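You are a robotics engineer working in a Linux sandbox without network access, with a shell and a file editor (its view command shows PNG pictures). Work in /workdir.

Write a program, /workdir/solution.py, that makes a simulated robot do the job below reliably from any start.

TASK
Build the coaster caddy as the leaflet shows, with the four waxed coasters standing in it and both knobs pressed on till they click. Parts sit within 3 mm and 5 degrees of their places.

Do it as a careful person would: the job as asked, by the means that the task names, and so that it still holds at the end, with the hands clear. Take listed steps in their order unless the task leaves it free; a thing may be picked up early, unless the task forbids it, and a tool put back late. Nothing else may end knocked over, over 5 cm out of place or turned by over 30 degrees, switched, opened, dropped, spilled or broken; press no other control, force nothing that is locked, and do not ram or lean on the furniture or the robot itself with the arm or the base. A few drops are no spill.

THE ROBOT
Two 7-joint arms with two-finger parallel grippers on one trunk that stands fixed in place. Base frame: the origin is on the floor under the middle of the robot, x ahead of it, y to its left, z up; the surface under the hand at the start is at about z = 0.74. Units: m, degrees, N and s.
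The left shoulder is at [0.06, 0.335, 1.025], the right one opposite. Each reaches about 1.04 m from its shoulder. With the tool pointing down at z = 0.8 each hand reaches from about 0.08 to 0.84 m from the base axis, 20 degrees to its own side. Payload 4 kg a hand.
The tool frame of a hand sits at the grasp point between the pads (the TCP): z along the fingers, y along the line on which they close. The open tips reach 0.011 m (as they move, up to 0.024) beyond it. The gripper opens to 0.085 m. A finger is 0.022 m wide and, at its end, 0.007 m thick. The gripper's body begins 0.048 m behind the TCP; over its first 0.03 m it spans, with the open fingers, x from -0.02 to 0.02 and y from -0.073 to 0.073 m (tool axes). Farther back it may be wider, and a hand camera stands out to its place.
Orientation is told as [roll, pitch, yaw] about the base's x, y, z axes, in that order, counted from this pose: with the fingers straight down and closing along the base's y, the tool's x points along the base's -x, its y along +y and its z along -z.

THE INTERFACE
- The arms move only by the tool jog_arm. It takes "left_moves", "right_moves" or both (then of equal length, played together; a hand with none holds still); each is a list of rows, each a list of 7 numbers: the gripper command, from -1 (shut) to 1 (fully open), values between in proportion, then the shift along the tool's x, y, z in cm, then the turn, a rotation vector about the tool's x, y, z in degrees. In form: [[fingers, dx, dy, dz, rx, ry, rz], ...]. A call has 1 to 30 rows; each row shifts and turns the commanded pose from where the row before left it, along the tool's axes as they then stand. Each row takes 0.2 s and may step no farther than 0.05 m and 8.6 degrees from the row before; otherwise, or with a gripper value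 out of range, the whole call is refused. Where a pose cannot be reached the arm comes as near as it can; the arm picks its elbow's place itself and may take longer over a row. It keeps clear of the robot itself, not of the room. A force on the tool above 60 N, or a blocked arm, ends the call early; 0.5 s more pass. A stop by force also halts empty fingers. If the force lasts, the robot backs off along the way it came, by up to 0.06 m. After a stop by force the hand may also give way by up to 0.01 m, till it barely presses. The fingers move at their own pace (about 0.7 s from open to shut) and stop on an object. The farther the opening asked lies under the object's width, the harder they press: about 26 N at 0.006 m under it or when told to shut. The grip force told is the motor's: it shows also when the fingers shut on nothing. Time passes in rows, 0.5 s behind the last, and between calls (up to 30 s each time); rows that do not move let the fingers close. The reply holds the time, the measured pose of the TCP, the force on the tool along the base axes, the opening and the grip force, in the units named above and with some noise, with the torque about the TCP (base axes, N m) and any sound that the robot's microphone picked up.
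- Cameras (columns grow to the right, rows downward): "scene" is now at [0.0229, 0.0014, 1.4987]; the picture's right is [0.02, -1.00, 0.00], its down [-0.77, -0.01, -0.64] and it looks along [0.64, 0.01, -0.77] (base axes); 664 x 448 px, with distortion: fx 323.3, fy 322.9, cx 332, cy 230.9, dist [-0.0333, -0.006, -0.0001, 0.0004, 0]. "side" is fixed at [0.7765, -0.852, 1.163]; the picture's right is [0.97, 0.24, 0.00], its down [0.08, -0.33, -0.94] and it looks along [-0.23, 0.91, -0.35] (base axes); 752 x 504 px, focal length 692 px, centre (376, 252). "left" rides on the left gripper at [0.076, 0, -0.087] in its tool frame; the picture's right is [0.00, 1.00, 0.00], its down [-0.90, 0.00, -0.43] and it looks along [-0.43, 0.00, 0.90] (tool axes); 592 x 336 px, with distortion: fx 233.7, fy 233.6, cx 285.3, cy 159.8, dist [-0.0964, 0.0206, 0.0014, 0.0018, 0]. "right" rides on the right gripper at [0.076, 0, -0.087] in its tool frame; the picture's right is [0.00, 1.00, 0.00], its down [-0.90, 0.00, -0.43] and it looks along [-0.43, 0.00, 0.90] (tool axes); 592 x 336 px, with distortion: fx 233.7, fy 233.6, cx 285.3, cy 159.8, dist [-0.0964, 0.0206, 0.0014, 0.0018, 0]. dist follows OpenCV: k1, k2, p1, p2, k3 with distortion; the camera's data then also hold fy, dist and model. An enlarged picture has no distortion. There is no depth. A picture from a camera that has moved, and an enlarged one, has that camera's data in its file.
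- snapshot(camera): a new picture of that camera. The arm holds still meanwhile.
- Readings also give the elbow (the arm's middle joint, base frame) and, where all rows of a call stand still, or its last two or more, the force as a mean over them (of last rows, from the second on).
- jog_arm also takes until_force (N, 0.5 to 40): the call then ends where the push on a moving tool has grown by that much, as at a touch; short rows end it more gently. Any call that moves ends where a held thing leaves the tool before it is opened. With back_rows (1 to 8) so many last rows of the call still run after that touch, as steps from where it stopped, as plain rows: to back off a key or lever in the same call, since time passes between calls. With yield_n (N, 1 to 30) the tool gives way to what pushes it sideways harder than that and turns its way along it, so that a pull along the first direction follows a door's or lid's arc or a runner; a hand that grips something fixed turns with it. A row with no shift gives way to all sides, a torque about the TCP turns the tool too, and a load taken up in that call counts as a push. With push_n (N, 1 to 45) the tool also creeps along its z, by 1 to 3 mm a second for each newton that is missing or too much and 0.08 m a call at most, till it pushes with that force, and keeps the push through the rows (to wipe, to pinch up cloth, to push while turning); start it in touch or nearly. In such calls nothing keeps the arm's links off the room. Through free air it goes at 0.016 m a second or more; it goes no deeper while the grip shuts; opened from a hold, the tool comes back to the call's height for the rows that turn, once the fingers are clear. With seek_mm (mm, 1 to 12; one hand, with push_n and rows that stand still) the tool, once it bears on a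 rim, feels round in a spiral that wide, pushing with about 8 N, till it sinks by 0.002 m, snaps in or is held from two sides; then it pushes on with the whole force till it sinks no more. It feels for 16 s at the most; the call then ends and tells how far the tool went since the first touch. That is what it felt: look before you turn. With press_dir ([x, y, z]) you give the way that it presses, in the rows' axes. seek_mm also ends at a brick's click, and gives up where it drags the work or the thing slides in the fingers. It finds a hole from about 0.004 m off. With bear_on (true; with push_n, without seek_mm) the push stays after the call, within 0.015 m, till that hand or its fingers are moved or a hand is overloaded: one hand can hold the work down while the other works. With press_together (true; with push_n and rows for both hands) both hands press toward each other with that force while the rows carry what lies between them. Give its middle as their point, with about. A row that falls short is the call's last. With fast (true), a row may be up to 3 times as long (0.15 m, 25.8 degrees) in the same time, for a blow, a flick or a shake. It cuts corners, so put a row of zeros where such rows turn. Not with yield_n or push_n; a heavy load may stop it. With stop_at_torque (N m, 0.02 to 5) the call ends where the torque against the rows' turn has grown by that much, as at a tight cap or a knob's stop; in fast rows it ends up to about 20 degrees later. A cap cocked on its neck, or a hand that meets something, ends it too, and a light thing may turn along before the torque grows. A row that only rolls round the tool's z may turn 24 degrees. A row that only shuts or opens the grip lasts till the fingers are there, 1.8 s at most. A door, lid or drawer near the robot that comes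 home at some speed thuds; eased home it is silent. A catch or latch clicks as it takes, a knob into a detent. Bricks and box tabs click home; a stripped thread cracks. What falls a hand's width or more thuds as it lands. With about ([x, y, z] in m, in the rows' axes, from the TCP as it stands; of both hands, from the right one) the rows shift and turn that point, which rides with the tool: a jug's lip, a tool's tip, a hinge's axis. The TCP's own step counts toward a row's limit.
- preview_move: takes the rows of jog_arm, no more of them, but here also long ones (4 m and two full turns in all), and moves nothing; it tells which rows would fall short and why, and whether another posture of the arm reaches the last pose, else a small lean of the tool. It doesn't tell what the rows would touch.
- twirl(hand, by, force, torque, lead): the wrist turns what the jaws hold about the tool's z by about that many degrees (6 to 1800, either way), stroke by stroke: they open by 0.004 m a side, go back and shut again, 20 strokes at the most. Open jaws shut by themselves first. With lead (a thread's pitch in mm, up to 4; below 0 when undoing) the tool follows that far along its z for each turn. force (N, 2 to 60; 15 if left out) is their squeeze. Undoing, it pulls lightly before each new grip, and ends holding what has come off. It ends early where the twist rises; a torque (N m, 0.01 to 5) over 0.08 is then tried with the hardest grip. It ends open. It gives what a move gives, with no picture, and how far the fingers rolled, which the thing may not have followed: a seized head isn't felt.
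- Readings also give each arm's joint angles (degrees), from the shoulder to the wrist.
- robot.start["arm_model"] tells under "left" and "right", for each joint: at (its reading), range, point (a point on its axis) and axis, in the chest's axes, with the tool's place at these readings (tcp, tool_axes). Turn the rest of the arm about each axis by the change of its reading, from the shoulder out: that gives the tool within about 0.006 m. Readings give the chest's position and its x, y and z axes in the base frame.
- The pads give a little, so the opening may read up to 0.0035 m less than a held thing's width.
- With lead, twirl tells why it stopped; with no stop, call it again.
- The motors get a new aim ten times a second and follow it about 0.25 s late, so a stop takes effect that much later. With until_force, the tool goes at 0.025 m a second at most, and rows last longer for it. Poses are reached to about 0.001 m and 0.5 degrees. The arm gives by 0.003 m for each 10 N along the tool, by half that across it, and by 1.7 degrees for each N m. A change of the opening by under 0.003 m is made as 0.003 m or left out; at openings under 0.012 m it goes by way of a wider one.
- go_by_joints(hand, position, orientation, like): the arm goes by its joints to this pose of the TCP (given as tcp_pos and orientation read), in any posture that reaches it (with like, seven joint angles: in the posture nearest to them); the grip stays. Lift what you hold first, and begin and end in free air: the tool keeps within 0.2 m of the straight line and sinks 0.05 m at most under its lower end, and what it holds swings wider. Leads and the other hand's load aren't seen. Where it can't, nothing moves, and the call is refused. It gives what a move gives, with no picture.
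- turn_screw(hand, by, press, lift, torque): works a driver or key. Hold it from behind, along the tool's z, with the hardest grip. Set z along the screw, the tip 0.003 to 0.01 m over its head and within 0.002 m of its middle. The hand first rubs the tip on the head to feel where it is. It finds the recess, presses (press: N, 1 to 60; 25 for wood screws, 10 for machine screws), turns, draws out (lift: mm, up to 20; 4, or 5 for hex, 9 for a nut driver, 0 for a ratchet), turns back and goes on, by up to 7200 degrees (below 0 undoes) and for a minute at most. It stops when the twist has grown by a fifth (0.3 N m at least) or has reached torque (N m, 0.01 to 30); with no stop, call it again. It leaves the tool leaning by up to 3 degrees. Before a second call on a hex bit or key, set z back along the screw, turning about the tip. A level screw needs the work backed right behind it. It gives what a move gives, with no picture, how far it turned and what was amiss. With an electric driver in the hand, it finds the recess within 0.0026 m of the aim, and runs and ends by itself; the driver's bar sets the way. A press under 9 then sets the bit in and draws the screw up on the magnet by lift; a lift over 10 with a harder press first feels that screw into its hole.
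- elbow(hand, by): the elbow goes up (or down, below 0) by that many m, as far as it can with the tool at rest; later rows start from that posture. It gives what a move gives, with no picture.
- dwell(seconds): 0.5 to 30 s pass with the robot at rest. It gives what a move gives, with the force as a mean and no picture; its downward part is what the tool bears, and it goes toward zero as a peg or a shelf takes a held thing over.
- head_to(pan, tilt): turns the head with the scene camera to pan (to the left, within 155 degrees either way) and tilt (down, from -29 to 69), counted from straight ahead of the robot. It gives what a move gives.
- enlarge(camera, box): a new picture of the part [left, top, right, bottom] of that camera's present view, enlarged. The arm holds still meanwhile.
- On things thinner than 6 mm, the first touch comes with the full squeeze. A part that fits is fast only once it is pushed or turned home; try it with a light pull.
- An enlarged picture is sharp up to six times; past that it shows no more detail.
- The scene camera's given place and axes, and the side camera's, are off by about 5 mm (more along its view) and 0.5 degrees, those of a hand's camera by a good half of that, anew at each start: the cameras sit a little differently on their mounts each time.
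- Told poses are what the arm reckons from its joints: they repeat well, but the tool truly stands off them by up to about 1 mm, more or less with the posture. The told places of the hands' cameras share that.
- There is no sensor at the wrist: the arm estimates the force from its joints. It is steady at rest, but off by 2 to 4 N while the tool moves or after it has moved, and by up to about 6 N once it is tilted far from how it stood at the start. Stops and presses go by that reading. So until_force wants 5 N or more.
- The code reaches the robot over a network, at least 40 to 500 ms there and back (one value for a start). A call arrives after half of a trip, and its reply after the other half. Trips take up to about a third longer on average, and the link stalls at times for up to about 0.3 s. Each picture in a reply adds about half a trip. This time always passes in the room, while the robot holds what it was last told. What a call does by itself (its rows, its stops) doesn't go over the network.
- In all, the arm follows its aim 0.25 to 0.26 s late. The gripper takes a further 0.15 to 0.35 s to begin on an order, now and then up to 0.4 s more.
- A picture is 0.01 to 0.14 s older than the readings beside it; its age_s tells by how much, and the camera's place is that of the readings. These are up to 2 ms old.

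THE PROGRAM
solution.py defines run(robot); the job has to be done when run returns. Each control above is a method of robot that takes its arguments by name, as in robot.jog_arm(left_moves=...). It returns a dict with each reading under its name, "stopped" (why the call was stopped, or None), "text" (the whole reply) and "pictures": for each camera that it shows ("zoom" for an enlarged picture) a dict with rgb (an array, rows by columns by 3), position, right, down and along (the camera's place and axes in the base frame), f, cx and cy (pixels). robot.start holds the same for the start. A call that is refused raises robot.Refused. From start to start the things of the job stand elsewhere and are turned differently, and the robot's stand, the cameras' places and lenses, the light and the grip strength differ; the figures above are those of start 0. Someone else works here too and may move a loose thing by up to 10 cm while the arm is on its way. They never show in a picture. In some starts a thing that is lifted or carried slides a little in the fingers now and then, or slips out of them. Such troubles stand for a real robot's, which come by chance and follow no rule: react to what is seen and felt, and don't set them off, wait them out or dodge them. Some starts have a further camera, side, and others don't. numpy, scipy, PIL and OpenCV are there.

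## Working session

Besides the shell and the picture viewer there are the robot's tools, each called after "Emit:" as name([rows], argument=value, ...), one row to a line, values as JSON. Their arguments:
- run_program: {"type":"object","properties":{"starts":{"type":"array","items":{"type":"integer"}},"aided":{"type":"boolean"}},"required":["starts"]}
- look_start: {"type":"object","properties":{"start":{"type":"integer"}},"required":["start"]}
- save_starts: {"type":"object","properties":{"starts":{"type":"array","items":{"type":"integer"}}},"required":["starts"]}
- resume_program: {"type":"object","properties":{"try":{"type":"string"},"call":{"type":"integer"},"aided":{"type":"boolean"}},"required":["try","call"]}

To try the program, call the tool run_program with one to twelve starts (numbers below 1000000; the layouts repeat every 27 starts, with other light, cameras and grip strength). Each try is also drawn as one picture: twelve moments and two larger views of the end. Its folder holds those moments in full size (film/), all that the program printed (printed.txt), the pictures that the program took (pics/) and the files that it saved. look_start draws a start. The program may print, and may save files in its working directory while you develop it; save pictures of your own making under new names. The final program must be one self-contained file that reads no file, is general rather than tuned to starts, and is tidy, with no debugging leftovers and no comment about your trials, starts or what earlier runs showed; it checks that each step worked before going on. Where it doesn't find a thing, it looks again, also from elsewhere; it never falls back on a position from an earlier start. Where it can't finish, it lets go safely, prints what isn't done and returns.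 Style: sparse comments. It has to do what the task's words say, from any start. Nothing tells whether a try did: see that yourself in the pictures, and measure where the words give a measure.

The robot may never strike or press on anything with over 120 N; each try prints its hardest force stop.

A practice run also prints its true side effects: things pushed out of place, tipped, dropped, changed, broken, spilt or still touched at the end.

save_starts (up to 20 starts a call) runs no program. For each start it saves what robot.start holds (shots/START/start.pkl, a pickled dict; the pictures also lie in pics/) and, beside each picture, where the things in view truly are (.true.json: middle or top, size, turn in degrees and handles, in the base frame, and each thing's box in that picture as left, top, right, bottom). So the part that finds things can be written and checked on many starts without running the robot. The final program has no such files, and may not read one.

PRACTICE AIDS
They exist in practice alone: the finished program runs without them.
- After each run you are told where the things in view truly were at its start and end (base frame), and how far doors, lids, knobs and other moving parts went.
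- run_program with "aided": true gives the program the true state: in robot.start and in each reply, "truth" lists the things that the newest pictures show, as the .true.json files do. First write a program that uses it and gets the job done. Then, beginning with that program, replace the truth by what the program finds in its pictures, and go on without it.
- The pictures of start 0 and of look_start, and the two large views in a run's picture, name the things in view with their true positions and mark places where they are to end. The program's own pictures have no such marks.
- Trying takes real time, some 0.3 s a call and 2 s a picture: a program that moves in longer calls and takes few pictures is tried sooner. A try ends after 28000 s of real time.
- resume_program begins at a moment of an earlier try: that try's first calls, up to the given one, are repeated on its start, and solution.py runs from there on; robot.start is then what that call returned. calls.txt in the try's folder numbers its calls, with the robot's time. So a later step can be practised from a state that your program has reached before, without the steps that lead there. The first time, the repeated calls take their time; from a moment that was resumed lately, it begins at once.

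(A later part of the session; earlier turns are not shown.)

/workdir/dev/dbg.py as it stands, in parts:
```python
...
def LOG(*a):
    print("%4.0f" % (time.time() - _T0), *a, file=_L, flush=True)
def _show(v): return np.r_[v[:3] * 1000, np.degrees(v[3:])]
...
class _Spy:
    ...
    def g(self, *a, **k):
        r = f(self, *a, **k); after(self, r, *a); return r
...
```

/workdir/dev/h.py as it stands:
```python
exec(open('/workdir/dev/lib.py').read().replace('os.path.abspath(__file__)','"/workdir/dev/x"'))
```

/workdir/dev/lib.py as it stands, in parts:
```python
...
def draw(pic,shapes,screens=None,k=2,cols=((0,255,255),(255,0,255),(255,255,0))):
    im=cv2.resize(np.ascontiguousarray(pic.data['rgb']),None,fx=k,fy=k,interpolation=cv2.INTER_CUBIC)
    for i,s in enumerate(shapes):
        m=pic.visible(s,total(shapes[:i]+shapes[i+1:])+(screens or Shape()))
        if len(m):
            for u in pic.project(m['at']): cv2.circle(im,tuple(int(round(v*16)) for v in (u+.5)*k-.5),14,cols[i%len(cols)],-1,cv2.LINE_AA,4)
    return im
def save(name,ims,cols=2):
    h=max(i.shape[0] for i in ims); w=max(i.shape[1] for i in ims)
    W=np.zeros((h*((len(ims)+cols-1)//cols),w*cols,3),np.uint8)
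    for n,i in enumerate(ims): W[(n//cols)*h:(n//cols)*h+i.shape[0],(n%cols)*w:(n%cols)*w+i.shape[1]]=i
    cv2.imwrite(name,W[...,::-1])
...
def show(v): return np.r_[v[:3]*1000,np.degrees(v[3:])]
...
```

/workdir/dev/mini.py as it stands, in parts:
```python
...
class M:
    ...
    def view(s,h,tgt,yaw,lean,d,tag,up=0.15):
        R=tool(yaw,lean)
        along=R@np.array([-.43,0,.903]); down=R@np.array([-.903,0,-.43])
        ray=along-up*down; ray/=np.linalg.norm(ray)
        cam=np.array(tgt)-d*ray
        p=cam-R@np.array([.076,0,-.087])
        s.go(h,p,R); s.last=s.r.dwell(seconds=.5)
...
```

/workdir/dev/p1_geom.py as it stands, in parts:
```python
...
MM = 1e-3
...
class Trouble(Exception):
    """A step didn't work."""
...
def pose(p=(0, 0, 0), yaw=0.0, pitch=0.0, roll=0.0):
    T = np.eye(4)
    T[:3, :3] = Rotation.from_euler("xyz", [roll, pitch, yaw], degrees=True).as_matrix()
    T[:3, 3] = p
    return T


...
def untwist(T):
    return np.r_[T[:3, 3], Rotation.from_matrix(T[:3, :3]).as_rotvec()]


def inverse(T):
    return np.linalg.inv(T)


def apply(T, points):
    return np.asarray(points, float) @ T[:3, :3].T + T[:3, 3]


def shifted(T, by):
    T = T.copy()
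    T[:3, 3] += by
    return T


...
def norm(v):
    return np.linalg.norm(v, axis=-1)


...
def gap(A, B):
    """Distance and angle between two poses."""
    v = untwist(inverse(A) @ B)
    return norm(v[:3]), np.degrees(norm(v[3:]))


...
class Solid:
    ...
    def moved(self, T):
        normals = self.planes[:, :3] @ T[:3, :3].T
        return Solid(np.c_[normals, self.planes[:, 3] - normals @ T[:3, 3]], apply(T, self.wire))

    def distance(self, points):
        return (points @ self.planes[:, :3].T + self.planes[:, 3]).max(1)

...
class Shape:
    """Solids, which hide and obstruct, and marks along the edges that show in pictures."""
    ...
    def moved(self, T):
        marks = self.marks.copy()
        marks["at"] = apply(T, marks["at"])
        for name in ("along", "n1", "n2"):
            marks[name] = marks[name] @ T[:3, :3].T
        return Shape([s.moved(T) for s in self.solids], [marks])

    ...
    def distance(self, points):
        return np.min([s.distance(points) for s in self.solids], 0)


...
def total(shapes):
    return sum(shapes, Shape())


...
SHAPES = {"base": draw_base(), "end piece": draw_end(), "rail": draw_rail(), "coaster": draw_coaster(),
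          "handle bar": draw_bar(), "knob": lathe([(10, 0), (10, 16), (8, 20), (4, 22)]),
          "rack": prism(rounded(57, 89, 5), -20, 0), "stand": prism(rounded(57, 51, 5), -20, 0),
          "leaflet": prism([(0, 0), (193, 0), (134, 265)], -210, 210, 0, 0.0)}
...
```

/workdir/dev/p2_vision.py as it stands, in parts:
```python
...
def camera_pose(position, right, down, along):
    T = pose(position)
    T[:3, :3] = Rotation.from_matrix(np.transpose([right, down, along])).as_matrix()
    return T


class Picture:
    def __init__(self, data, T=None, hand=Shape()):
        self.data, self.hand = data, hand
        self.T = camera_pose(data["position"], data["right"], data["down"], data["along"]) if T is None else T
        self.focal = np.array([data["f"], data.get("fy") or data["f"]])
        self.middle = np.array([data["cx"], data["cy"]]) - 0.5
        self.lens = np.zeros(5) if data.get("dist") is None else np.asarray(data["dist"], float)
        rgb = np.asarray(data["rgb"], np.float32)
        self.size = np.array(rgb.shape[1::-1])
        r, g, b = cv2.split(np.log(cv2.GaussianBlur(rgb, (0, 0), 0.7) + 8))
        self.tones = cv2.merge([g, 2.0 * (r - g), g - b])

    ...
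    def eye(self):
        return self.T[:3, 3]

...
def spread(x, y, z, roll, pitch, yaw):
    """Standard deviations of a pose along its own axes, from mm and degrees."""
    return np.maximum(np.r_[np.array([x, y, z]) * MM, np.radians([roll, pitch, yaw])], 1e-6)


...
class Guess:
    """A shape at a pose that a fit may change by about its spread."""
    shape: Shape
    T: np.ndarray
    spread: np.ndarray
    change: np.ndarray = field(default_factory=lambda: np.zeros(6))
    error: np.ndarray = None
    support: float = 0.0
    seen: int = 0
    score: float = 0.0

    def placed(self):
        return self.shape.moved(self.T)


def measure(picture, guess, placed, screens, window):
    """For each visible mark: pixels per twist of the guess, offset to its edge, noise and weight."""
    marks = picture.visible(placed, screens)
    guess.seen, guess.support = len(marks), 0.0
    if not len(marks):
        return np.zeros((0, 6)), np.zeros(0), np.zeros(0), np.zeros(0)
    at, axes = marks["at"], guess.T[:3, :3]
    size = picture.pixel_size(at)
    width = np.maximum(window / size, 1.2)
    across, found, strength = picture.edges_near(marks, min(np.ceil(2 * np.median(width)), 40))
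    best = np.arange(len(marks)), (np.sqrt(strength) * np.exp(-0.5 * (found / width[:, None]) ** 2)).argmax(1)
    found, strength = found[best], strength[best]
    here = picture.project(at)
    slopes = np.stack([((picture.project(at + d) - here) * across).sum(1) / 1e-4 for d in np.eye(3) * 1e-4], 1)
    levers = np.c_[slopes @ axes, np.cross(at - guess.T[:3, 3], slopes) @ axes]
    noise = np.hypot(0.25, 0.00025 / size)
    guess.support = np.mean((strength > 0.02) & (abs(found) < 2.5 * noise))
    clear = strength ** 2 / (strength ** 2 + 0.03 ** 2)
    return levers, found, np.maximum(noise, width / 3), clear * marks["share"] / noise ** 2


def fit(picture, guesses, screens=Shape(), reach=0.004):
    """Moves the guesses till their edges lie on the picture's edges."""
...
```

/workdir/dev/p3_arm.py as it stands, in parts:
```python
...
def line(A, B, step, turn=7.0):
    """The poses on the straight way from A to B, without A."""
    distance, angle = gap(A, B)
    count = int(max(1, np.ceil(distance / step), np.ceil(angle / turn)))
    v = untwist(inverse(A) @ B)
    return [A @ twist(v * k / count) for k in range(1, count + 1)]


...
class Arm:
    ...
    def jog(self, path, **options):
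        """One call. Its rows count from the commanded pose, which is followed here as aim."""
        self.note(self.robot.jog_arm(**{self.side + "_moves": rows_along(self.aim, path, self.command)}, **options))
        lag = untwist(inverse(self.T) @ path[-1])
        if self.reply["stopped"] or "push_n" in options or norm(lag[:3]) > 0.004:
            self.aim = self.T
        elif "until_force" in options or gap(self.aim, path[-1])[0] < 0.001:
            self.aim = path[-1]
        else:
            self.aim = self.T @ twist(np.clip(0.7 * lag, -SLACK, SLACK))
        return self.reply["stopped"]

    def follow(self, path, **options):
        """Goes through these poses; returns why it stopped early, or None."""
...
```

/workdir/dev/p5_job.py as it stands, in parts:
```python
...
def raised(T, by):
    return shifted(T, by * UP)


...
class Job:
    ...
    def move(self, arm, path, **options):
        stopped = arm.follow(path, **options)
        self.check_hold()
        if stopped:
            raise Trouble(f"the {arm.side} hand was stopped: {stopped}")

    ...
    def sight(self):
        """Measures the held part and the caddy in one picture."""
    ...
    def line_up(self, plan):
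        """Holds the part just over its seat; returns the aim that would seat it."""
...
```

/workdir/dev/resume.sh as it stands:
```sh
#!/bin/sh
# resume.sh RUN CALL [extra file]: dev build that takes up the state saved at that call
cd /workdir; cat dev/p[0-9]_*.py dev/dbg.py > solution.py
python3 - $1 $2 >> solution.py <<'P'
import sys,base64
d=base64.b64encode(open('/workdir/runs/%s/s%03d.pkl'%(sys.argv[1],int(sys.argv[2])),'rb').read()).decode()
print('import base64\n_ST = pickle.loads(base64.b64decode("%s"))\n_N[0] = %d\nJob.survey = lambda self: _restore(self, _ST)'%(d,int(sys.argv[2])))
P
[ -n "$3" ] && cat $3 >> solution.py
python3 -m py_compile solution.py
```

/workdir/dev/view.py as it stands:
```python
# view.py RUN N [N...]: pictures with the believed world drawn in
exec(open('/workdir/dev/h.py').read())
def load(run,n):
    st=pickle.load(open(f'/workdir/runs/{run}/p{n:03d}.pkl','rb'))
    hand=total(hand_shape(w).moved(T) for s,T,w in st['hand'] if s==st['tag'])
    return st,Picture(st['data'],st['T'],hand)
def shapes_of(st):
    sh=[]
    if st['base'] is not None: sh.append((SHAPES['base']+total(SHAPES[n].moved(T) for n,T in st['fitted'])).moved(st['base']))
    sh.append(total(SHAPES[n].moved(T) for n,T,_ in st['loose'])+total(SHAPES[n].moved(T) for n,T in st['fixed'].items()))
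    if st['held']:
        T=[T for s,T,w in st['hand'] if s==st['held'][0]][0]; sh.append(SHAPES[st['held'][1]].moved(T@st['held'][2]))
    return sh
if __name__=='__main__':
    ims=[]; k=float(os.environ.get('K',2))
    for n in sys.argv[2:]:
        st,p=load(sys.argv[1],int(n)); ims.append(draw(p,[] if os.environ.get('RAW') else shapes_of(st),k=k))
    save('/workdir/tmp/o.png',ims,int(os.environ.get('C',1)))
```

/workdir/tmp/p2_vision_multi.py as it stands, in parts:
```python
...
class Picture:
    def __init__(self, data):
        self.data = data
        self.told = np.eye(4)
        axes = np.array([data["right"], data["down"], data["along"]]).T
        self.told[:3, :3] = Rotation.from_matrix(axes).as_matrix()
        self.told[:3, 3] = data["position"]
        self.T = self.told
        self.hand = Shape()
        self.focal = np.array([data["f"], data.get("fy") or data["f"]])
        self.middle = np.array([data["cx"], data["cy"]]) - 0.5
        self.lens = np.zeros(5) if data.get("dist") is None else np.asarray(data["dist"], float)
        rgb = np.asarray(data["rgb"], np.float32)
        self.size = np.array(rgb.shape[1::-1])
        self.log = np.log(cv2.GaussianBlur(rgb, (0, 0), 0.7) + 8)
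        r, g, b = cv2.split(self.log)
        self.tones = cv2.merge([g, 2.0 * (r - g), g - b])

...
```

View /workdir/tmp/o.png

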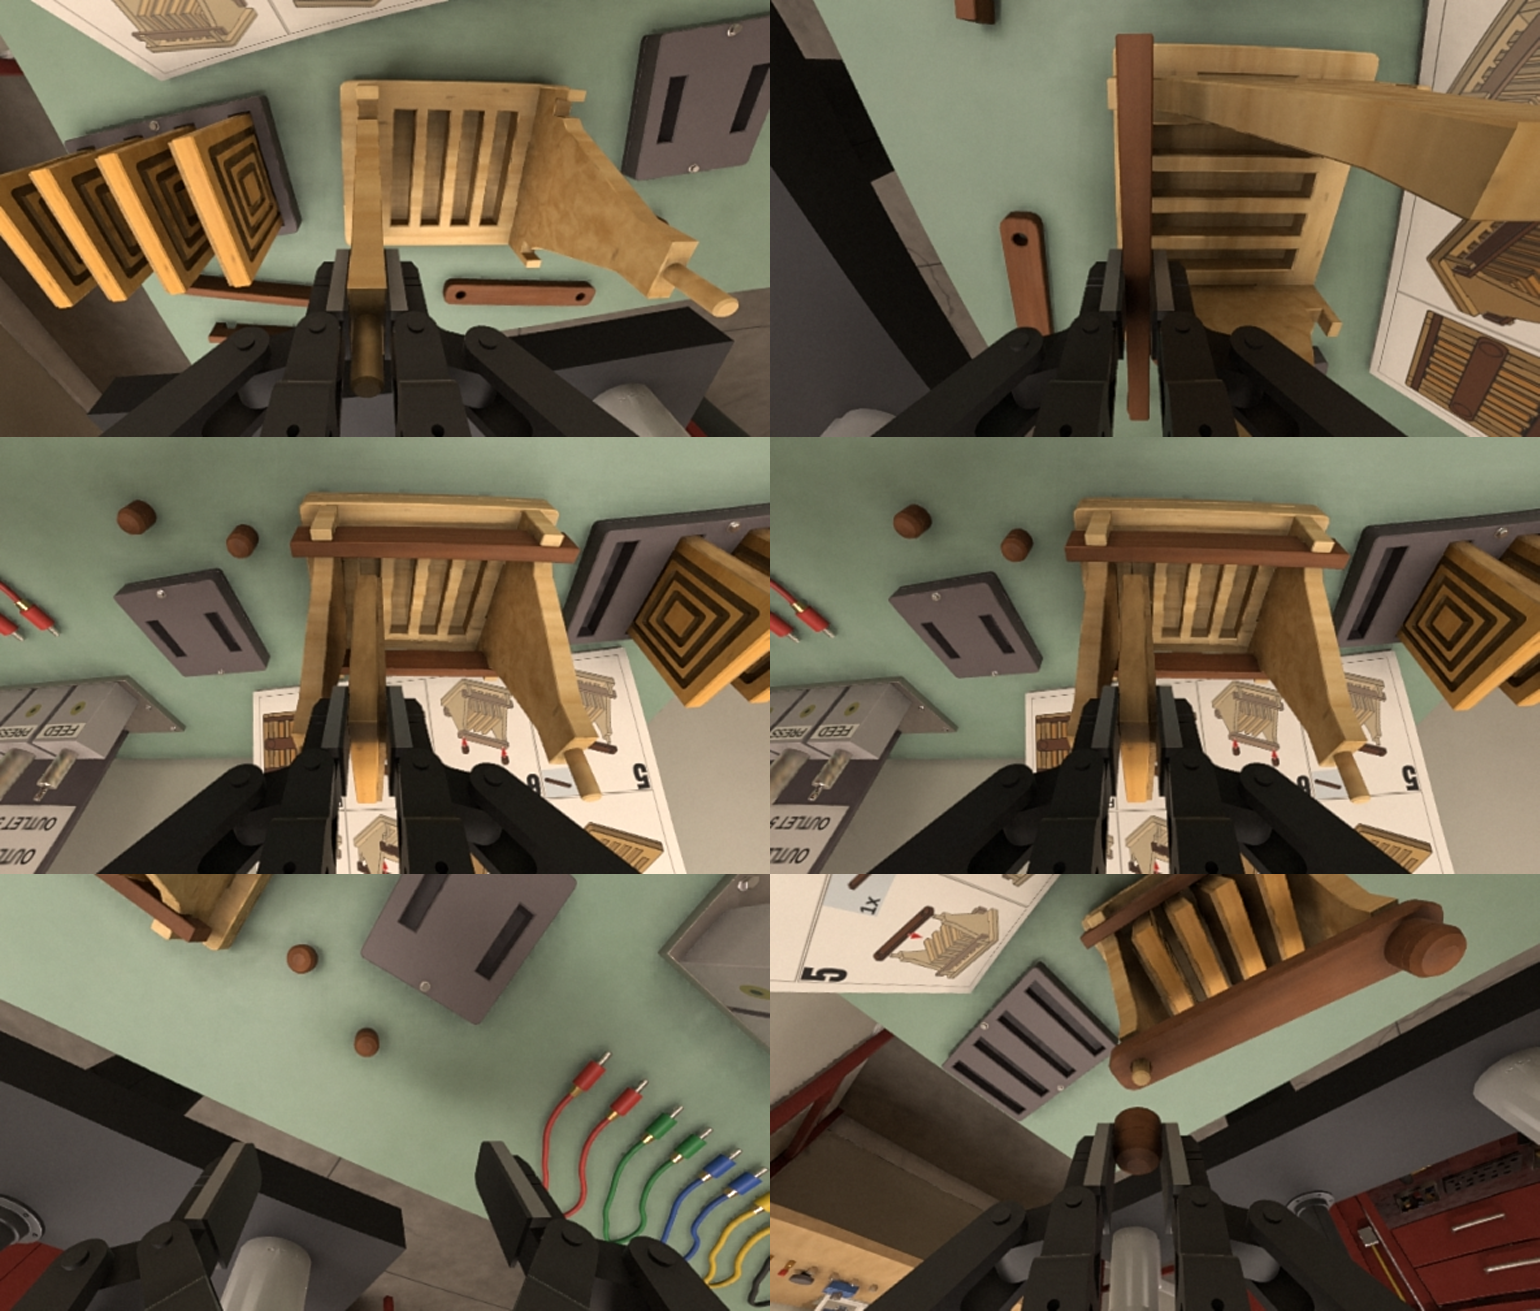

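```bash
cd /workdir; python3 - <<'E'
import re
p='dev/p1_geom.py'; s=open(p).read()
s=s.replace('''        self.data, self.hand = data, hand
        self.T = camera_pose(data["position"], data["right"], data["down"], data["along"]) if T is None else T
''','''        self.data = data
        self.T = camera_pose(data["position"], data["right"], data["down"], data["along"]) if T is None else T
        self.hand = Shape(s for s in hand.solids if s.distance(self.eye[None])[0] > 0.02)
''') if 'self.data, self.hand' in s else s
open(p,'w').write(s)
p='dev/p2_vision.py'; s=open(p).read()
s=s.replace('''        self.data, self.hand = data, hand
        self.T = camera_pose(data["position"], data["right"], data["down"], data["along"]) if T is None else T
''','''        self.data = data
        self.T = camera_pose(data["position"], data["right"], data["down"], data["along"]) if T is None else T
        self.hand = Shape(s for s in hand.solids if s.distance(self.eye[None])[0] > 0.02)
''')
open(p,'w').write(s)
p='dev/p3_arm.py'; s=open(p).read()
s=s.replace('''        if self.reply["stopped"] or "push_n" in options or norm(lag[:3]) > 0.004:
            self.aim = self.T
''','''        if "row's line" in self.reply["text"]:
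            way = [T for A, B in zip([self.aim] + path, path) for T in line(A, B, 0.0003)]
            self.aim = min(way, key=lambda T: norm(T[:3, 3] - self.T[:3, 3]))
        elif self.reply["stopped"] or norm(lag[:3]) > 0.004:
            self.aim = self.T
''')
open(p,'w').write(s)
E
grep -n "self.hand =" dev/p*.py
cat > tmp/e_map.py <<'E'
def _insert(self, plan):
    arm, kind = plan.arm, plan.part.kind
    T = self.line_up(plan)
    goal = self.goal(plan, self.bench.base)
    G0 = self.held[2]
    self.move(arm, line(arm.aim, raised(T, 0.017), 0.004), until_force=8)
    for dy in (0, 1, -1, 2, -2, 3, -3):
        row = []
        for dx in (0, 1, -1, 2, -2, 3, -3):
            target = apply(goal, (dx * MM, dy * MM, 0))
            for _ in range(3):
                miss = target - (arm.T @ G0)[:3, 3] + (0, 0, 0.017)
                if abs(miss[:2]).max() < 0.0006 and abs(miss[2]) < 0.002: break
                A = shifted(arm.aim, miss); arm.jog([raised(arm.aim, max(0, miss[2])), A, A])
            before = apply(inverse(goal), (arm.T @ G0)[:3, 3]) / MM
            f0 = arm.force
            arm.follow(line(arm.aim, raised(arm.aim, -0.007), 0.001), until_force=6)
            after = apply(inverse(goal), (arm.T @ G0)[:3, 3]) / MM
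            LOG("MAP", dx, dy, before, after, "stop" if arm.reply["stopped"] else "    ", arm.force - f0)
            arm.jog([raised(arm.aim, (17 - after[2]) * MM)] * 2)
        self.sight()
        LOG("MAP inhand", _show(untwist(inverse(G0) @ self.held[2])), "base", _show(untwist(inverse(goal) @ self.goal(plan, self.bench.base))))
    raise Trouble("done")
Job.insert = _insert
E
dev/resume.sh 020_start7 112 tmp/e_map.py; sed -n 108,116p runs/020_start7/calls.txt | cut -c1-120
```

```text
dev/p2_vision.py:18:        self.hand = Shape(s for s in hand.solids if s.distance(self.eye[None])[0] > 0.02)
108 220.1 s jog_arm
109 222.6 s jog_arm
110 224.1 s jog_arm
111 225.2 s dwell
112 225.3 s snapshot
113 227.2 s preview_move
114 228.9 s jog_arm
115 232.6 s jog_arm
116 233.7 s dwell
```

Emit:
resume_program(try="020_start7", call=112, aided=true)

```text
start 7: the program ran to its end; ended at 505 s after 190 calls; force stops 0; side effects: caddy coaster3 is still touched; picture: runs/021_start7/film.png
truly, at the start (base frame, m): caddy base middle [0.46, -0.092, 0.75], turned 81.0 degrees; waxed coaster middle [0.485, 0.199, 0.792], turned 0.0 degrees; waxed coaster middle [0.485, 0.153, 0.792], turned 0.0 degrees; waxed coaster middle [0.485, 0.107, 0.792], turned 0.0 degrees; waxed coaster middle [0.485, 0.061, 0.792], turned 0.0 degrees; caddy end piece middle [0.485, -0.273, 0.83], turned -90.0 degrees; caddy rail middle [0.298, 0.094, 0.751], turned -102.0 degrees; caddy end piece middle [0.485, -0.337, 0.83], turned -90.0 degrees; caddy rail middle [0.366, 0.11, 0.751], turned -106.0 degrees; caddy handle bar middle [0.311, -0.162, 0.746], turned -103.0 degrees; caddy knob middle [0.405, -0.218, 0.751], turned -170.0 degrees; caddy knob middle [0.372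, -0.291, 0.751], turned 72.0 degrees; coaster caddy leaflet middle [0.679, -0.083, 0.873], turned -86.0 degrees; red hose plug middle [0.445, -0.478, 0.747], turned -90.0 degrees; red hose plug middle [0.445, -0.532, 0.747], turned -90.0 degrees
truly, at the end (base frame, m): caddy base middle [0.461, -0.09, 0.75], turned 81.0 degrees; waxed coaster middle [0.485, 0.199, 0.792], turned 0.0 degrees; waxed coaster middle [0.485, 0.153, 0.792], turned 0.0 degrees; waxed coaster middle [0.485, 0.107, 0.792], turned 0.0 degrees; waxed coaster middle [0.452, -0.131, 0.81], turned -9.0 degrees; caddy end piece middle [0.451, -0.156, 0.831], turned -99.0 degrees; caddy rail middle [0.406, -0.082, 0.787], turned -99.0 degrees; caddy end piece middle [0.472, -0.025, 0.831], turned -99.0 degrees; caddy rail middle [0.516, -0.099, 0.787], turned -99.0 degrees; caddy handle bar middle [0.311, -0.162, 0.746], turned -103.0 degrees; caddy knob middle [0.405, -0.218, 0.751], turned -170.0 degrees; caddy knob middle [0.372, -0.291, 0.751], turned 72.0 degrees; coaster caddy leaflet middle [0.679, -0.083, 0.873], turned -86.0 degrees; red hose plug middle [0.445, -0.478, 0.747], turned -90.0 degrees; red hose plug middle [0.445, -0.532, 0.747], turned -90.0 degrees; red trainer hose middle [0.353, -0.543, 0.744]
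Not done: done
```

```bash
cd /workdir; grep "MAP\|HELD" runs/021_start7/log.txt | sed 's/  */ /g' | cut -c1-150
```

```text
 160 HELD true-believed [0.1 0.9 0.6] tilt 89
 166 HELD true-believed [-1. 0.2 0.9] tilt 89
 171 MAP 0 0 [-0.37 -1.17 16.45] [-0.1 -0.76 14.9 ] stop [0. 1.1 0.7]
 174 MAP 1 0 [ 1.11 -0.71 16.82] [ 1.61 -0.72 14.95] stop [ 0.9 -0.2 1.6]
 176 MAP -1 0 [-0.59 -0.91 17.16] [-0.86 -0.65 14.99] stop [-1.6 0.6 2.6]
 179 MAP 2 0 [ 1.93 -0.78 16.41] [ 2.55 -0.4 14.2 ] stop [ 0.7 -0.9 1.6]
 183 MAP -2 0 [-1.79 -0.58 17.5 ] [-2.32 -0.34 14.2 ] stop [0.5 0. 3.3]
 187 MAP 3 0 [ 2.92 -0.1 16.54] [ 2.53 -0.06 15.07] stop [-1.8 0.9 0.9]
 190 MAP -3 0 [-2.39 -1.12 18.03] [-2.69 -0.38 15.17] stop [-2.1 0.3 1.8]
 193 HELD true-believed [-2.1 -0.3 -1.3] tilt 88
 193 MAP inhand [ 1.46 -0.34 0.71 -0.15 -0.96 0.07] base [-1.82 0.3 0.01 0. 0.01 -0.39]
 195 MAP 0 1 [-0.28 0.36 17.21] [-0.33 0.91 9.92] [0.9 0.8 0. ]
 198 MAP 1 1 [ 1.01 0.57 16.71] [ 1.17 0.25 10. ] [-1.7 0.4 1.4]
 200 MAP -1 1 [-1.03 0.65 17.02] [-0.42 0.68 10.42] [0.5 0.3 1. ]
 203 MAP 2 1 [ 1.89 0.7 16.92] [ 2.11 0.74 14.66] stop [ 0.6 0. -0.8]
 206 MAP -2 1 [-1.91 0.33 16.82] [-2.01 0.41 14.12] stop [ 0.7 -0.3 1.7]
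 210 MAP 3 1 [ 2.63 0.53 17.35] [ 2.37 0.87 14.34] stop [0.9 0.3 1.8]
 214 MAP -3 1 [-2.81 0.67 16.8 ] [-3.55 0.89 13.81] stop [-2.8 0.6 1.3]
 217 HELD true-believed [-2.9 -0. -1.4] tilt 88
 217 MAP inhand [ 3.35 -0.63 1.7 -0.26 -2.22 0. ] base [-1.83 0.15 0.01 -0. 0.01 -0.37]
 219 MAP 0 -1 [ 0.05 -2.09 17.03] [ 0.78 -1.58 14.37] stop [ 1.2 -1.2 2.9]
 222 MAP 1 -1 [ 0.85 -2.07 17.23] [ 0.69 -1.71 14.22] stop [-0.2 0.7 1.3]
 224 MAP -1 -1 [-0.86 -1.13 16.46] [-1.22 -1. 13.86] stop [-0.1 -0.4 3.2]
 228 MAP 2 -1 [ 1.37 -1.37 16.37] [ 1.79 -1.88 14.21] stop [0. 0.4 2.5]
 230 MAP -2 -1 [-2.06 -1.26 18.05] [-1.52 -0.58 13.76] [-1.2 -0.1 5.7]
 234 MAP 3 -1 [ 2.68 -1.18 17.29] [ 3.36 -0.12 13.57] stop [ 2.7 -0.2 1.1]
 237 MAP -3 -1 [-2.55 -1.18 17.52] [-3.11 -1.4 13.64] stop [ 0.1 -1.5 1.6]
 240 HELD true-believed [-1.5 -0.4 -0.6] tilt 88
 240 MAP inhand [ 2.21 -0.54 1.16 -0.3 -1.44 0.13] base [-0.42 0.11 0. -0. -0. 0.01]
 242 MAP 0 2 [ 0.02 1.21 16.54] [ 0.59 1.75 13.08] [ 0.8 -0.3 5.4]
 245 MAP 1 2 [ 1.29 1.48 17.35] [ 1.19 1.83 13.29] stop [0.5 0.4 3.5]
 248 MAP -1 2 [-1.38 1.44 16.7 ] [-0.49 1.58 13.18] stop [ 1.6 -0.6 0.7]
 251 MAP 2 2 [ 1.94 1.47 16.7 ] [ 3.1 1.85 13.3 ] [-0.8 0.7 4.7]
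 254 MAP -2 2 [-2.14 1.09 17.59] [-1.87 1.46 13.9 ] stop [-0.7 0.7 1.6]
 257 MAP 3 2 [ 3.14 1.53 17.4 ] [ 3.77 1.91 13.68] stop [ 0.8 -0.2 0.6]
 260 MAP -3 2 [-2.73 1.63 16.68] [-2.77 1.25 13.79] stop [-2.1 0.4 1.6]
 263 HELD true-believed [-2.4 -0.1 -0.8] tilt 88
 263 MAP inhand [ 3.25 -0.73 1.74 -0.36 -2.09 0.06] base [-0.31 0.06 0. -0. -0. 0.06]
 265 MAP 0 -2 [-0.12 -2.91 17.05] [ 0.34 -2.64 13.53] stop [-1.2 0.4 1.8]
 268 MAP 1 -2 [ 1.13 -2.51 17.06] [ 1.26 -2.69 13.23] stop [1.2 0.1 2.8]
 271 MAP -1 -2 [-0.53 -2.85 16.65] [-0.44 -2.85 13.42] stop [0.5 0.5 1.4]
 274 MAP 2 -2 [ 1.47 -2.75 16.85] [ 2.45 -3.06 13.38] stop [0.1 0. 0.5]
 276 MAP -2 -2 [-1.92 -2.34 17.72] [-1.79 -2.38 13.72] stop [ 1.4 -0.1 1.4]
 279 MAP 3 -2 [ 2.61 -2.7 16.83] [ 3.04 -2.27 13.61] stop [ 0.8 -0.7 0.8]
 284 MAP -3 -2 [-2.89 -2.53 15.91] [-3.53 -2.24 13.62] stop [-0.4 0.1 1.9]
 286 HELD true-believed [-1.7 0.5 -1. ] tilt 87
 286 MAP inhand [ 1.73 -0.71 0.97 -0.41 -1.17 0.13] base [-0.95 0.15 0.01 0. 0.01 -0.18]
 288 MAP 0 3 [-0.16 1.8 17.37] [ 0.47 2.81 12.96] [-1.9 -1.6 4.8]
 291 MAP 1 3 [ 0.85 2.67 17.1 ] [ 0.74 2.69 13.2 ] stop [0.1 1.4 2.4]
 294 MAP -1 3 [-0.7 2.24 16.78] [-0.4 2.97 12.95] stop [-0.8 0.2 0.9]
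 297 MAP 2 3 [ 1.95 2.3 16.45] [ 2.62 2.79 13.34] stop [ 0.8 -0.8 2.4]
 300 MAP -2 3 [-1.71 2.64 16.65] [-1.34 3.45 13.33] stop [ 0.2 -0.2 2.1]
 304 MAP 3 3 [ 2.74 1.9 16.53] [ 2.99 2.32 13.43] stop [0.8 0.2 1.4]
 307 MAP -3 3 [-2.72 2.58 16.72] [-2.88 3.05 14.13] stop [-1.1 -0.2 1.5]
 309 HELD true-believed [-3. 0.5 -1.8] tilt 88
 309 MAP inhand [ 3.49 -0.71 1.82 -0.4 -2.17 0.11] base [-0.39 -0.14 -0. 0. -0. 0.01]
 311 MAP 0 -3 [ 0.34 -4.15 17.28] [ 0.18 -3.64 13.4 ] stop [-0.6 0.3 2.3]
 314 MAP 1 -3 [ 1.48 -3.67 17.1 ] [ 1.22 -3.97 13.29] stop [1.2 0.4 2.2]
 318 MAP -1 -3 [-0.79 -3.86 16.32] [-1.1 -3.83 13.29] stop [-0.1 0.4 1.9]
 321 MAP 2 -3 [ 1.4 -3.63 16.52] [ 1.97 -3.6 13.58] stop [-0.2 1.2 1.5]
 323 MAP -2 -3 [-1.63 -3.84 16.99] [-2.46 -3.42 13.73] stop [-1.2 -0.4 -0.1]
 327 MAP 3 -3 [ 3.16 -4.02 17.09] [ 3.12 -4.43 13.65] stop [1.7 0.2 1.3]
 332 MAP -3 -3 [-3.22 -3.37 16.81] [-3.14 -3.76 13.89] stop [-0.2 0.3 1.8]
 334 HELD true-believed [-1.8 -0.1 -1.3] tilt 88
 334 MAP inhand [ 2.14 -0.56 1.16 -0.37 -1.39 0.18] base [-0.7 0.06 0. 0. 0. -0.13]
```

```bash
cd /workdir; python3 - <<'E'
p='dev/p2_vision.py'; s=open(p).read()
s=s.replace('''    clear = strength ** 2 / (strength ** 2 + 0.03 ** 2)
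    return levers,''','''    clear = strength ** 2 / (strength ** 2 + 0.03 ** 2)
    guess.match = np.average(clear * np.exp(-0.25 * (found / noise) ** 2), weights=marks["share"])
    return levers,''')
s=s.replace("guess.seen, guess.support = len(marks), 0.0","guess.seen, guess.support, guess.match = len(marks), 0.0, 0.0")
s=s.replace("    support: float = 0.0\n","    support: float = 0.0\n    match: float = 0.0\n")
open(p,'w').write(s)
E
cat > tmp/held.py <<'E'
exec(open('/workdir/dev/view.py').read().split("if __name__")[0])
MID={"end piece": 0.071, "rail": 0.011, "coaster": 0.0475, "handle bar": 0.006, "knob": 0.011}
def cases(runs):
    for run in runs:
        G0=None
        for f in sorted(glob.glob(f'/workdir/runs/{run}/p[0-9]*.pkl')):
            n=int(f[-7:-4]); st,p=load(run,n)
            if not st['held']: G0=None; continue
            side,name,G=st['held']
            if G0 is None: G0=G
            T=[T for s,T,w in st['hand'] if s==side][0]
            c=apply(T@G0,(0,0,MID[name])); ts=[t for t in st['truth'] or [] if name in t['name']]
            t=min(ts,key=lambda t:norm(t['centre']-c)) if ts else None
            yield run,n,st,p,name,T,G0,t
def err(t,P,name):
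    return (t['centre']-apply(P,(0,0,MID[name])))@P[:3,:3]*1000 if t else np.zeros(3)
if __name__=='__main__':
  for run,n,st,p,name,T,G0,t in cases(sys.argv[2:]):
    if name!=sys.argv[1]: continue
    sh=shapes_of(st); screens=total(sh[:-1]); t0=time.time()
    P=T@G0; pad=P.copy(); pad[:3,3]=apply(T,(0,0,0.014)); rel=inverse(pad)@P
    shape=SHAPES[name].moved(rel)
    h0=fit(p,[Guess(shape,pad,spread(0.4,0.4,0.4,0.4,0.2,0.3))],screens,0.002)
    hs=[]
    for z,pi in product((3,-1,-5,-9,-13),(0,-3,3,-6,6,-9,9) if name!='knob' else (0,)):
        hs.append(fit(p,[Guess(shape,pad@pose((0,0,z*MM),pitch=pi),spread(1.5,0.4,3,0.4,2,0.3))],screens,0.002))
    hs.sort(key=lambda g:-g.match)
    f=lambda g:'%.2f %s'%(g.match,np.round(show(untwist(inverse(pad)@g.T))[[0,2,4]],1))
    print(run[-2:],n,'G0err',np.round(err(t,P,name),1),'H0',f(h0),'| H1',f(hs[0]),'err',np.round(err(t,hs[0].T@rel,name),1),'| next',next((f(g) for g in hs if gap(g.T,hs[0].T)[0]>.002 or gap(g.T,hs[0].T)[1]>1.5),''),'%.0fs'%(time.time()-t0),flush=True)
E
(python3 tmp/held.py coaster 020_start7 020_start10 021_start7 > tmp/a.txt &  python3 tmp/held.py "end piece" 020_start8 020_start7 020_start4 > tmp/b.txt; wait); cat tmp/a.txt tmp/b.txt | sed 's/  */ /g'
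```

```text
t7 123 G0err [0.3 0.1 0.6] H0 0.77 [0.1 0.1 0.2] | H1 0.79 [0.3 0. 0.4] err [0.3 0.1 0.8] | next 0.74 [-1.1 -2.9 -1.8] 1s
t7 128 G0err [-0.2 0.6 0.2] H0 0.80 [ 0.5 -0.1 0.1] | H1 0.87 [ 1.2 -0.4 0.3] err [-1.2 0.6 0.8] | next 0.82 [-0.3 -3.3 -2. ] 1s
t7 141 G0err [-0.1 -0.1 -0.1] H0 0.58 [ 0.2 -0. 0.1] | H1 0.70 [ 1.4 -0.8 0.5] err [-1.2 0.1 0.9] | next 0.66 [ 0.3 -3.3 -1.4] 1s
t7 161 G0err [-0. -0.1 0.3] H0 0.81 [0.2 0. 0.1] | H1 0.83 [ 0.5 -0. 0.3] err [-0.4 -0. 0.4] | next 0.75 [-1. -3. -2.1] 1s
t7 166 G0err [0.7 0.3 0.7] H0 0.75 [ 0.4 -0.1 0.1] | H1 0.81 [ 1.3 -0.6 0. ] err [-0.6 0.3 1.2] | next 0.74 [-0.2 -3.7 -2.4] 1s
t7 180 G0err [ 0.1 -0.6 0.6] H0 0.76 [0.5 0. 0.1] | H1 0.82 [ 1.3 -0.2 0.3] err [-1. 0. 1.] | next 0.72 [-0.1 -3.1 -1.9] 1s
t7 199 G0err [-0.3 -0.3 0.2] H0 0.83 [ 0.1 -0.2 0.2] | H1 0.85 [ 0.5 -0.4 0.3] err [-0.6 0.1 0.8] | next 0.78 [-0.8 -3. -1.8] 1s
t7 204 G0err [ 0.3 -0.5 0.3] H0 0.74 [ 0.3 -0.3 0. ] | H1 0.80 [ 1.1 -0.8 0.1] err [-0.7 -0.3 1.2] | next 0.72 [2.6 2.6 2.7] 1s
t7 223 G0err [-3. -0.2 -3.3] H0 0.59 [-0.1 -0.1 -0.1] | H1 0.84 [ 0.9 -1.6 3.8] err [-1.1 0.1 0.7] | next 0.75 [-1.6 -6.6 -0.1] 1s
t7 228 G0err [-2.8 -0.2 -3. ] H0 0.51 [-0.1 -0.1 -0.2] | H1 0.83 [ 0.1 -1.3 3.7] err [-0.3 -0. 0.7] | next 0.80 [-1.2 -4. 1.7] 1s
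t7 232 G0err [-3. 0.4 -3. ] H0 0.47 [-0.1 -0.2 -0. ] | H1 0.80 [ 0.6 -1.1 4.2] err [-0.6 0.5 0.7] | next 0.77 [-0.9 -4.2 1.7] 1s
10 115 G0err [0.2 0.4 0.4] H0 0.66 [ 0.2 -0.7 0.1] | H1 0.74 [-0.3 -3.7 -1.7] err [-0.6 0.5 2.9] | next 0.74 [ 0.9 -1.5 0.1] 1s
10 120 G0err [-0.5 0.2 -0.6] H0 0.59 [ 0.1 -0.5 0.2] | H1 0.72 [ 1.5 -1.2 0.3] err [-1.7 0.5 0.8] | next 0.70 [-0.3 -4.2 -2.1] 1s
10 139 G0err [-2.5 -0.2 -3.8] H0 0.57 [ 0.1 -0.2 0.1] | H1 0.66 [ 2.2 -1. -0.1] err [-4.8 0. -2.9] | next 0.64 [ 1. -5.6 -3.5] 1s
10 144 G0err [-2.4 0.3 -4. ] H0 0.48 [-0.1 -0.1 -0. ] | H1 0.71 [ 1.6 -1.5 3.9] err [-1.1 0.4 0.1] | next 0.67 [2.2 1.6 6.1] 1s
10 157 G0err [-7.7 -0.5 -5.3] H0 0.34 [ 0.2 0.2 -0. ] | H1 0.73 [ 1. 0. 10.1] err [-1. -0.3 0.6] | next 0.63 [ 0.1 -4.9 6.7] 1s
10 170 G0err [-12.9 -0.4 -7.4] H0 0.28 [ 0.1 0.1 -0. ] | H1 0.59 [-3.1 -3.4 9.7] err [-2.5 -0.4 1.5] | next 0.59 [ 3.4 -13.3 10.3] 1s
t7 123 G0err [0.7 0.9 0.6] H0 0.73 [0.4 0.2 0.1] | H1 0.76 [0.7 0.1 0.3] err [0.1 0.9 0.6] | next 0.73 [-1.8 -4.6 -3.5] 1s
t7 128 G0err [0.5 0.1 0.4] H0 0.74 [0.4 0.1 0.1] | H1 0.83 [ 1.8 -0.6 0.1] err [-1.2 0.1 1. ] | next 0.74 [-0.8 -5.2 -3.6] 1s
t7 155 G0err [ 0.1 -0.5 -1.2] H0 0.57 [ 0.2 0.4 -0.2] | H1 0.71 [0. 0. 1.5] err [ 1.2 -0.4 -0.2] | next 0.69 [ 0.3 -3.3 -0.7] 1s
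t7 180 G0err [ 0.2 -0.5 -0.4] H0 0.57 [ 0.1 0.1 -0. ] | H1 0.70 [-0.3 0.1 1. ] err [ 1.2 -0.3 0.2] | next 0.69 [ 0.2 1. -3.2] 1s
t7 203 G0err [ 1. -0.7 0. ] H0 0.68 [0.2 0.3 0. ] | H1 0.75 [0.1 0.2 0.6] err [ 1.4 -0.6 0.2] | next 0.69 [0.1 2.3 2. ] 1s
t7 227 G0err [ 0.7 -0.5 0.3] H0 0.68 [0.2 0.2 0.1] | H1 0.72 [ 0.2 0.7 -1.6] err [-0.7 -0.1 -1.5] | next 0.72 [-0.9 0.9 0.5] 1s
t7 251 G0err [ 0.6 0.1 -0.6] H0 0.70 [-0.1 0.1 0.3] | H1 0.73 [-0.5 0.6 0.6] err [ 1.6 0.1 -0.8] | next 0.68 [ 0.5 0.7 -2.9] 1s
t7 274 G0err [ 0.3 0. -0.6] H0 0.66 [0.2 0.3 0. ] | H1 0.72 [ 0.4 1. -3.2] err [-2.6 0.5 -3.6] | next 0.66 [-0.7 0.8 0.5] 1s
t7 299 G0err [ 0.8 -0.4 -0.7] H0 0.72 [-0. 0.1 0.2] | H1 0.78 [-0.4 0.6 0.6] err [ 1.6 -0.4 -0.9] | next 0.76 [ 0.7 0.3 -1. ] 1s
t8 17 G0err [-0.4 -0.5 -1.5] H0 0.68 [-0.1 -0.5 0.2] | H1 0.71 [-0.7 -1.3 -0.1] err [ 0.3 -0.3 -0.2] | next 0.70 [ 0.9 -5.2 1.8] 1s
t8 21 G0err [ 0.2 0.2 -1.1] H0 0.74 [-0.2 -0.5 0.2] | H1 0.75 [-0.4 -0.8 0.3] err [ 0.8 0.4 -0.3] | next 0.72 [ 0.8 -3.9 1.6] 1s
t8 39 G0err [-0.1 -0.2 -7.1] H0 0.51 [ 0. -0. -0.] | H1 0.68 [-1.1 -3.6 5.9] err [ 5.3 -0.1 -3.2] | next 0.66 [-0.2 -6.6 0. ] 1s
t8 43 G0err [ 0.8 -0. -7.3] H0 0.54 [ 0.1 -0.2 0. ] | H1 0.68 [ 0.8 -5. 0.9] err [ 0.7 0.2 -2.3] | next 0.65 [ 1.2 -9.9 1.5] 1s
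t8 56 G0err [ 0.4 0.1 -7.2] H0 0.55 [ 0.3 0.1 -0.1] | H1 0.67 [ 0.6 -4.8 0.4] err [-0. 0.3 -2.4] | next 0.66 [-0.9 -3.6 4.4] 1s
t8 69 G0err [ 0.4 0. -6.4] H0 0.57 [ 0.4 -0.2 -0. ] | H1 0.72 [ 0.6 -4.9 0.2] err [-0. 0.4 -1.5] | next 0.70 [-0.8 -3.6 4.5] 1s
t7 16 G0err [-1.4 -0.3 -0.8] H0 0.72 [-0.5 -0.9 -0.1] | H1 0.73 [-0.7 -1. -0.3] err [-0.8 -0.2 0.2] | next 0.72 [ 0.3 0.6 -5. ] 1s
t7 20 G0err [-0.7 -0.1 -1.4] H0 0.70 [-0.5 -0.8 -0.1] | H1 0.72 [-0.7 -0.9 -0.3] err [-0.1 0.1 -0.5] | next 0.72 [ 0.3 0.8 -5.1] 1s
t7 39 G0err [ 0.4 -0.1 -1.3] H0 0.80 [ 0.1 -0.4 0.1] | H1 0.83 [ 0.6 -0.1 0.5] err [ 0.1 -0.6 -1.2] | next 0.80 [ 0. -6.7 0.4] 1s
t7 44 G0err [ 0.7 0.2 -1.2] H0 0.79 [ 0.3 -0.4 0.2] | H1 0.83 [ 0.9 -0. 0.6] err [ 0.2 -0.1 -1.2] | next 0.75 [ 0.2 -6.6 0.5] 1s
t4 16 G0err [ 0.5 -0.3 -1.8] H0 0.74 [ 0.2 -0.3 -0.1] | H1 0.76 [ 0.3 -0.6 -0.1] err [ 0.1 -0.3 -1.2] | next 0.70 [ 1.1 -5.3 0.3] 1s
t4 20 G0err [ 0.6 -0.4 -1.2] H0 0.76 [ 0.1 -0.3 -0.2] | H1 0.77 [ 0.2 -0.5 -0.2] err [ 0.3 -0.3 -0.8] | next 0.74 [ 1.4 1. -4.6] 1s
```

```bash
cd /workdir; cat > tmp/held2.py <<'E'
exec(open('/workdir/tmp/held.py').read().split("if __name__")[0])
want={('020_start10',115),('020_start10',139),('020_start10',144),('020_start8',39),('020_start8',21),('020_start7',223)}
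ims=[]
for run,n,st,p,name,T,G0,t in cases(['020_start10','020_start8','020_start7']):
    if (run,n) not in want: continue
    k=3
    a=draw(p,[],k=k)[:, 250*k:320*k]; b=draw(p,[SHAPES[name].moved(T@G0)],k=k)[:,250*k:320*k]
    ims.append(np.hstack([a,b]) if len(ims)>9 else cv2.addWeighted(a,0.5,b,0.9,0)); print(run,n)
save('/workdir/tmp/o.png',ims,6)
E
python3 tmp/held2.py
```

```text
Traceback (most recent call last):
  File "/workdir/tmp/held2.py", line 1, in <module>
    exec(open('/workdir/tmp/held.py').read().split("if __name__")[0])
    ~~~~^^^^^^^^^^^^^^^^^^^^^^^^^^^^^^^^^^^^^^^^^^^^^^^^^^^^^^^^^^^^^
  File "<string>", line 1
    exec(open('/workdir/dev/view.py').read().split("
                                                   ^
SyntaxError: unterminated string literal (detected at line 1)
```

View /workdir/tmp/o.png

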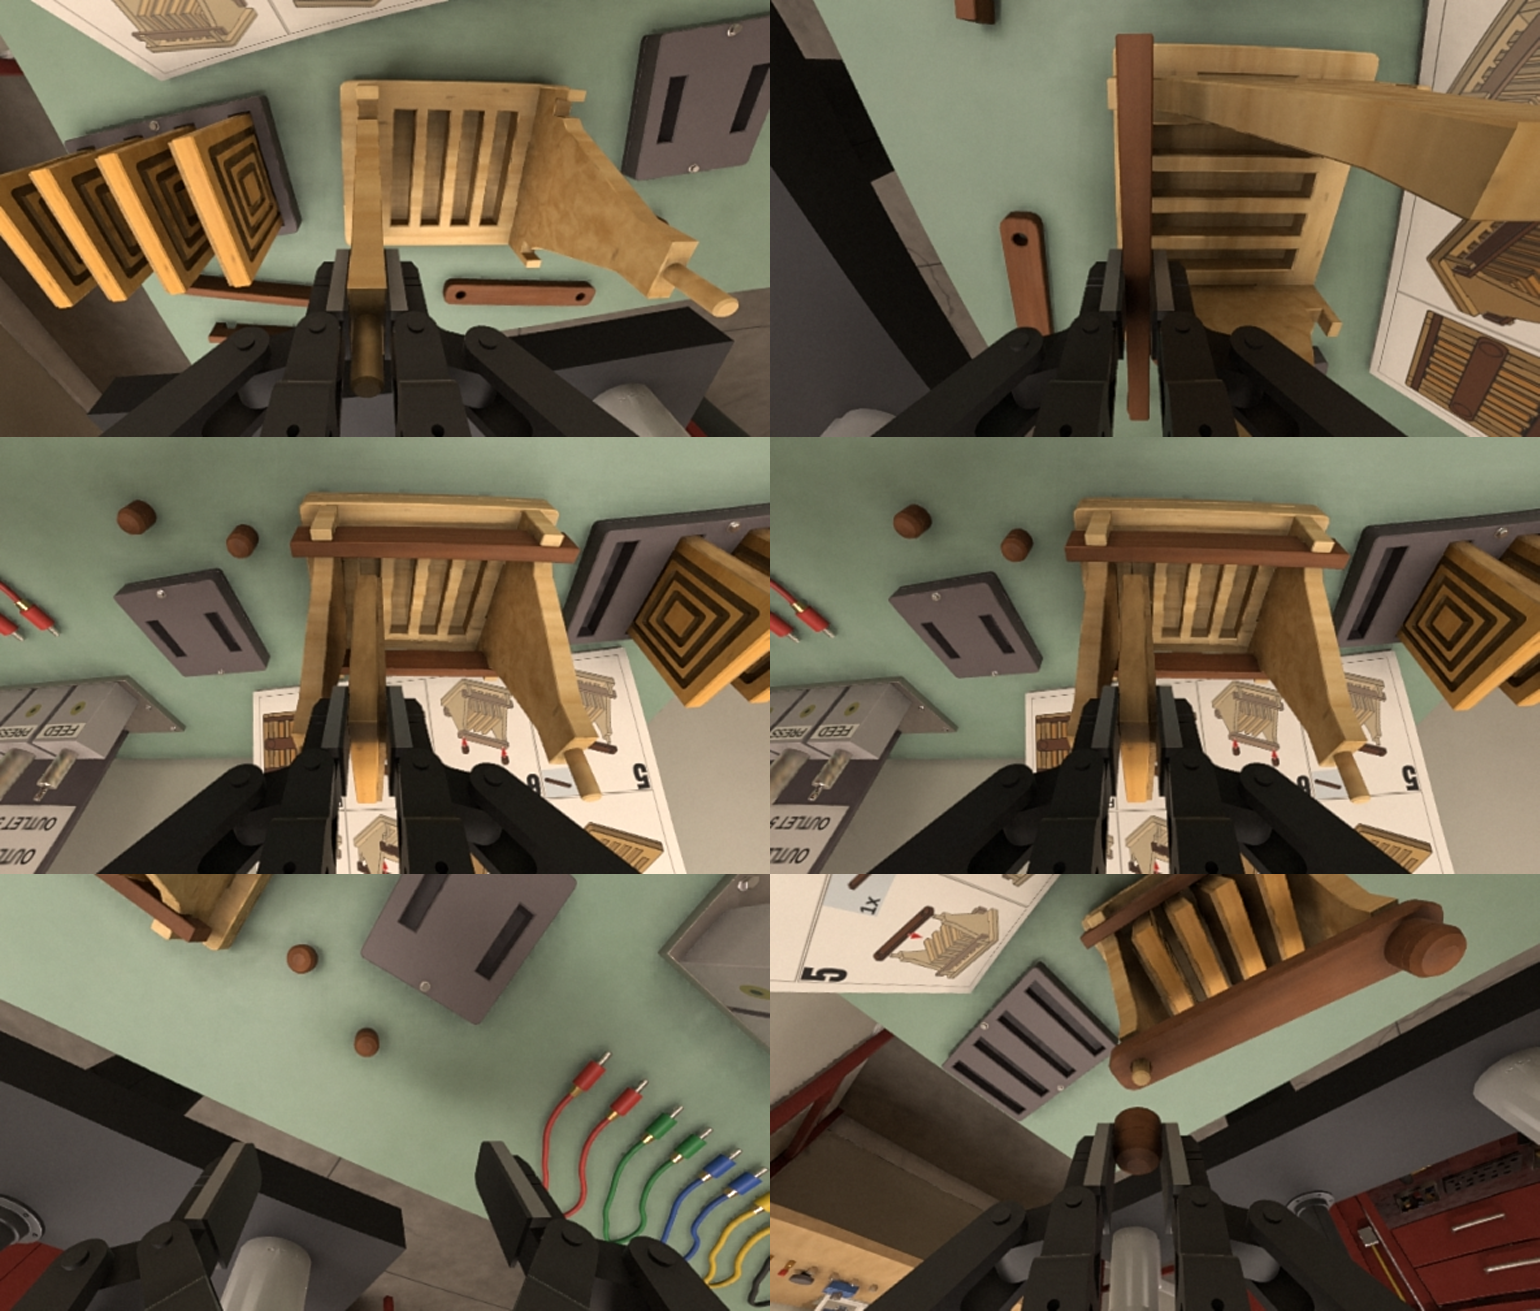

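```bash
cd /workdir; sed -i '1s/.*/exec(open("\/workdir\/tmp\/held.py").read().split("\\nif __name__")[0])/' tmp/held2.py; sed -i 's/cv2.addWeighted(a,0.5,b,0.9,0)/np.clip(255*((0.5*a+0.5*b)\/255)**0.7,0,255).astype(np.uint8)/' tmp/held2.py; python3 tmp/held2.py && cp tmp/o.png tmp/o2.png
```

```text
020_start10 115
020_start10 139
020_start10 144
020_start8 21
020_start8 39
020_start7 223
```

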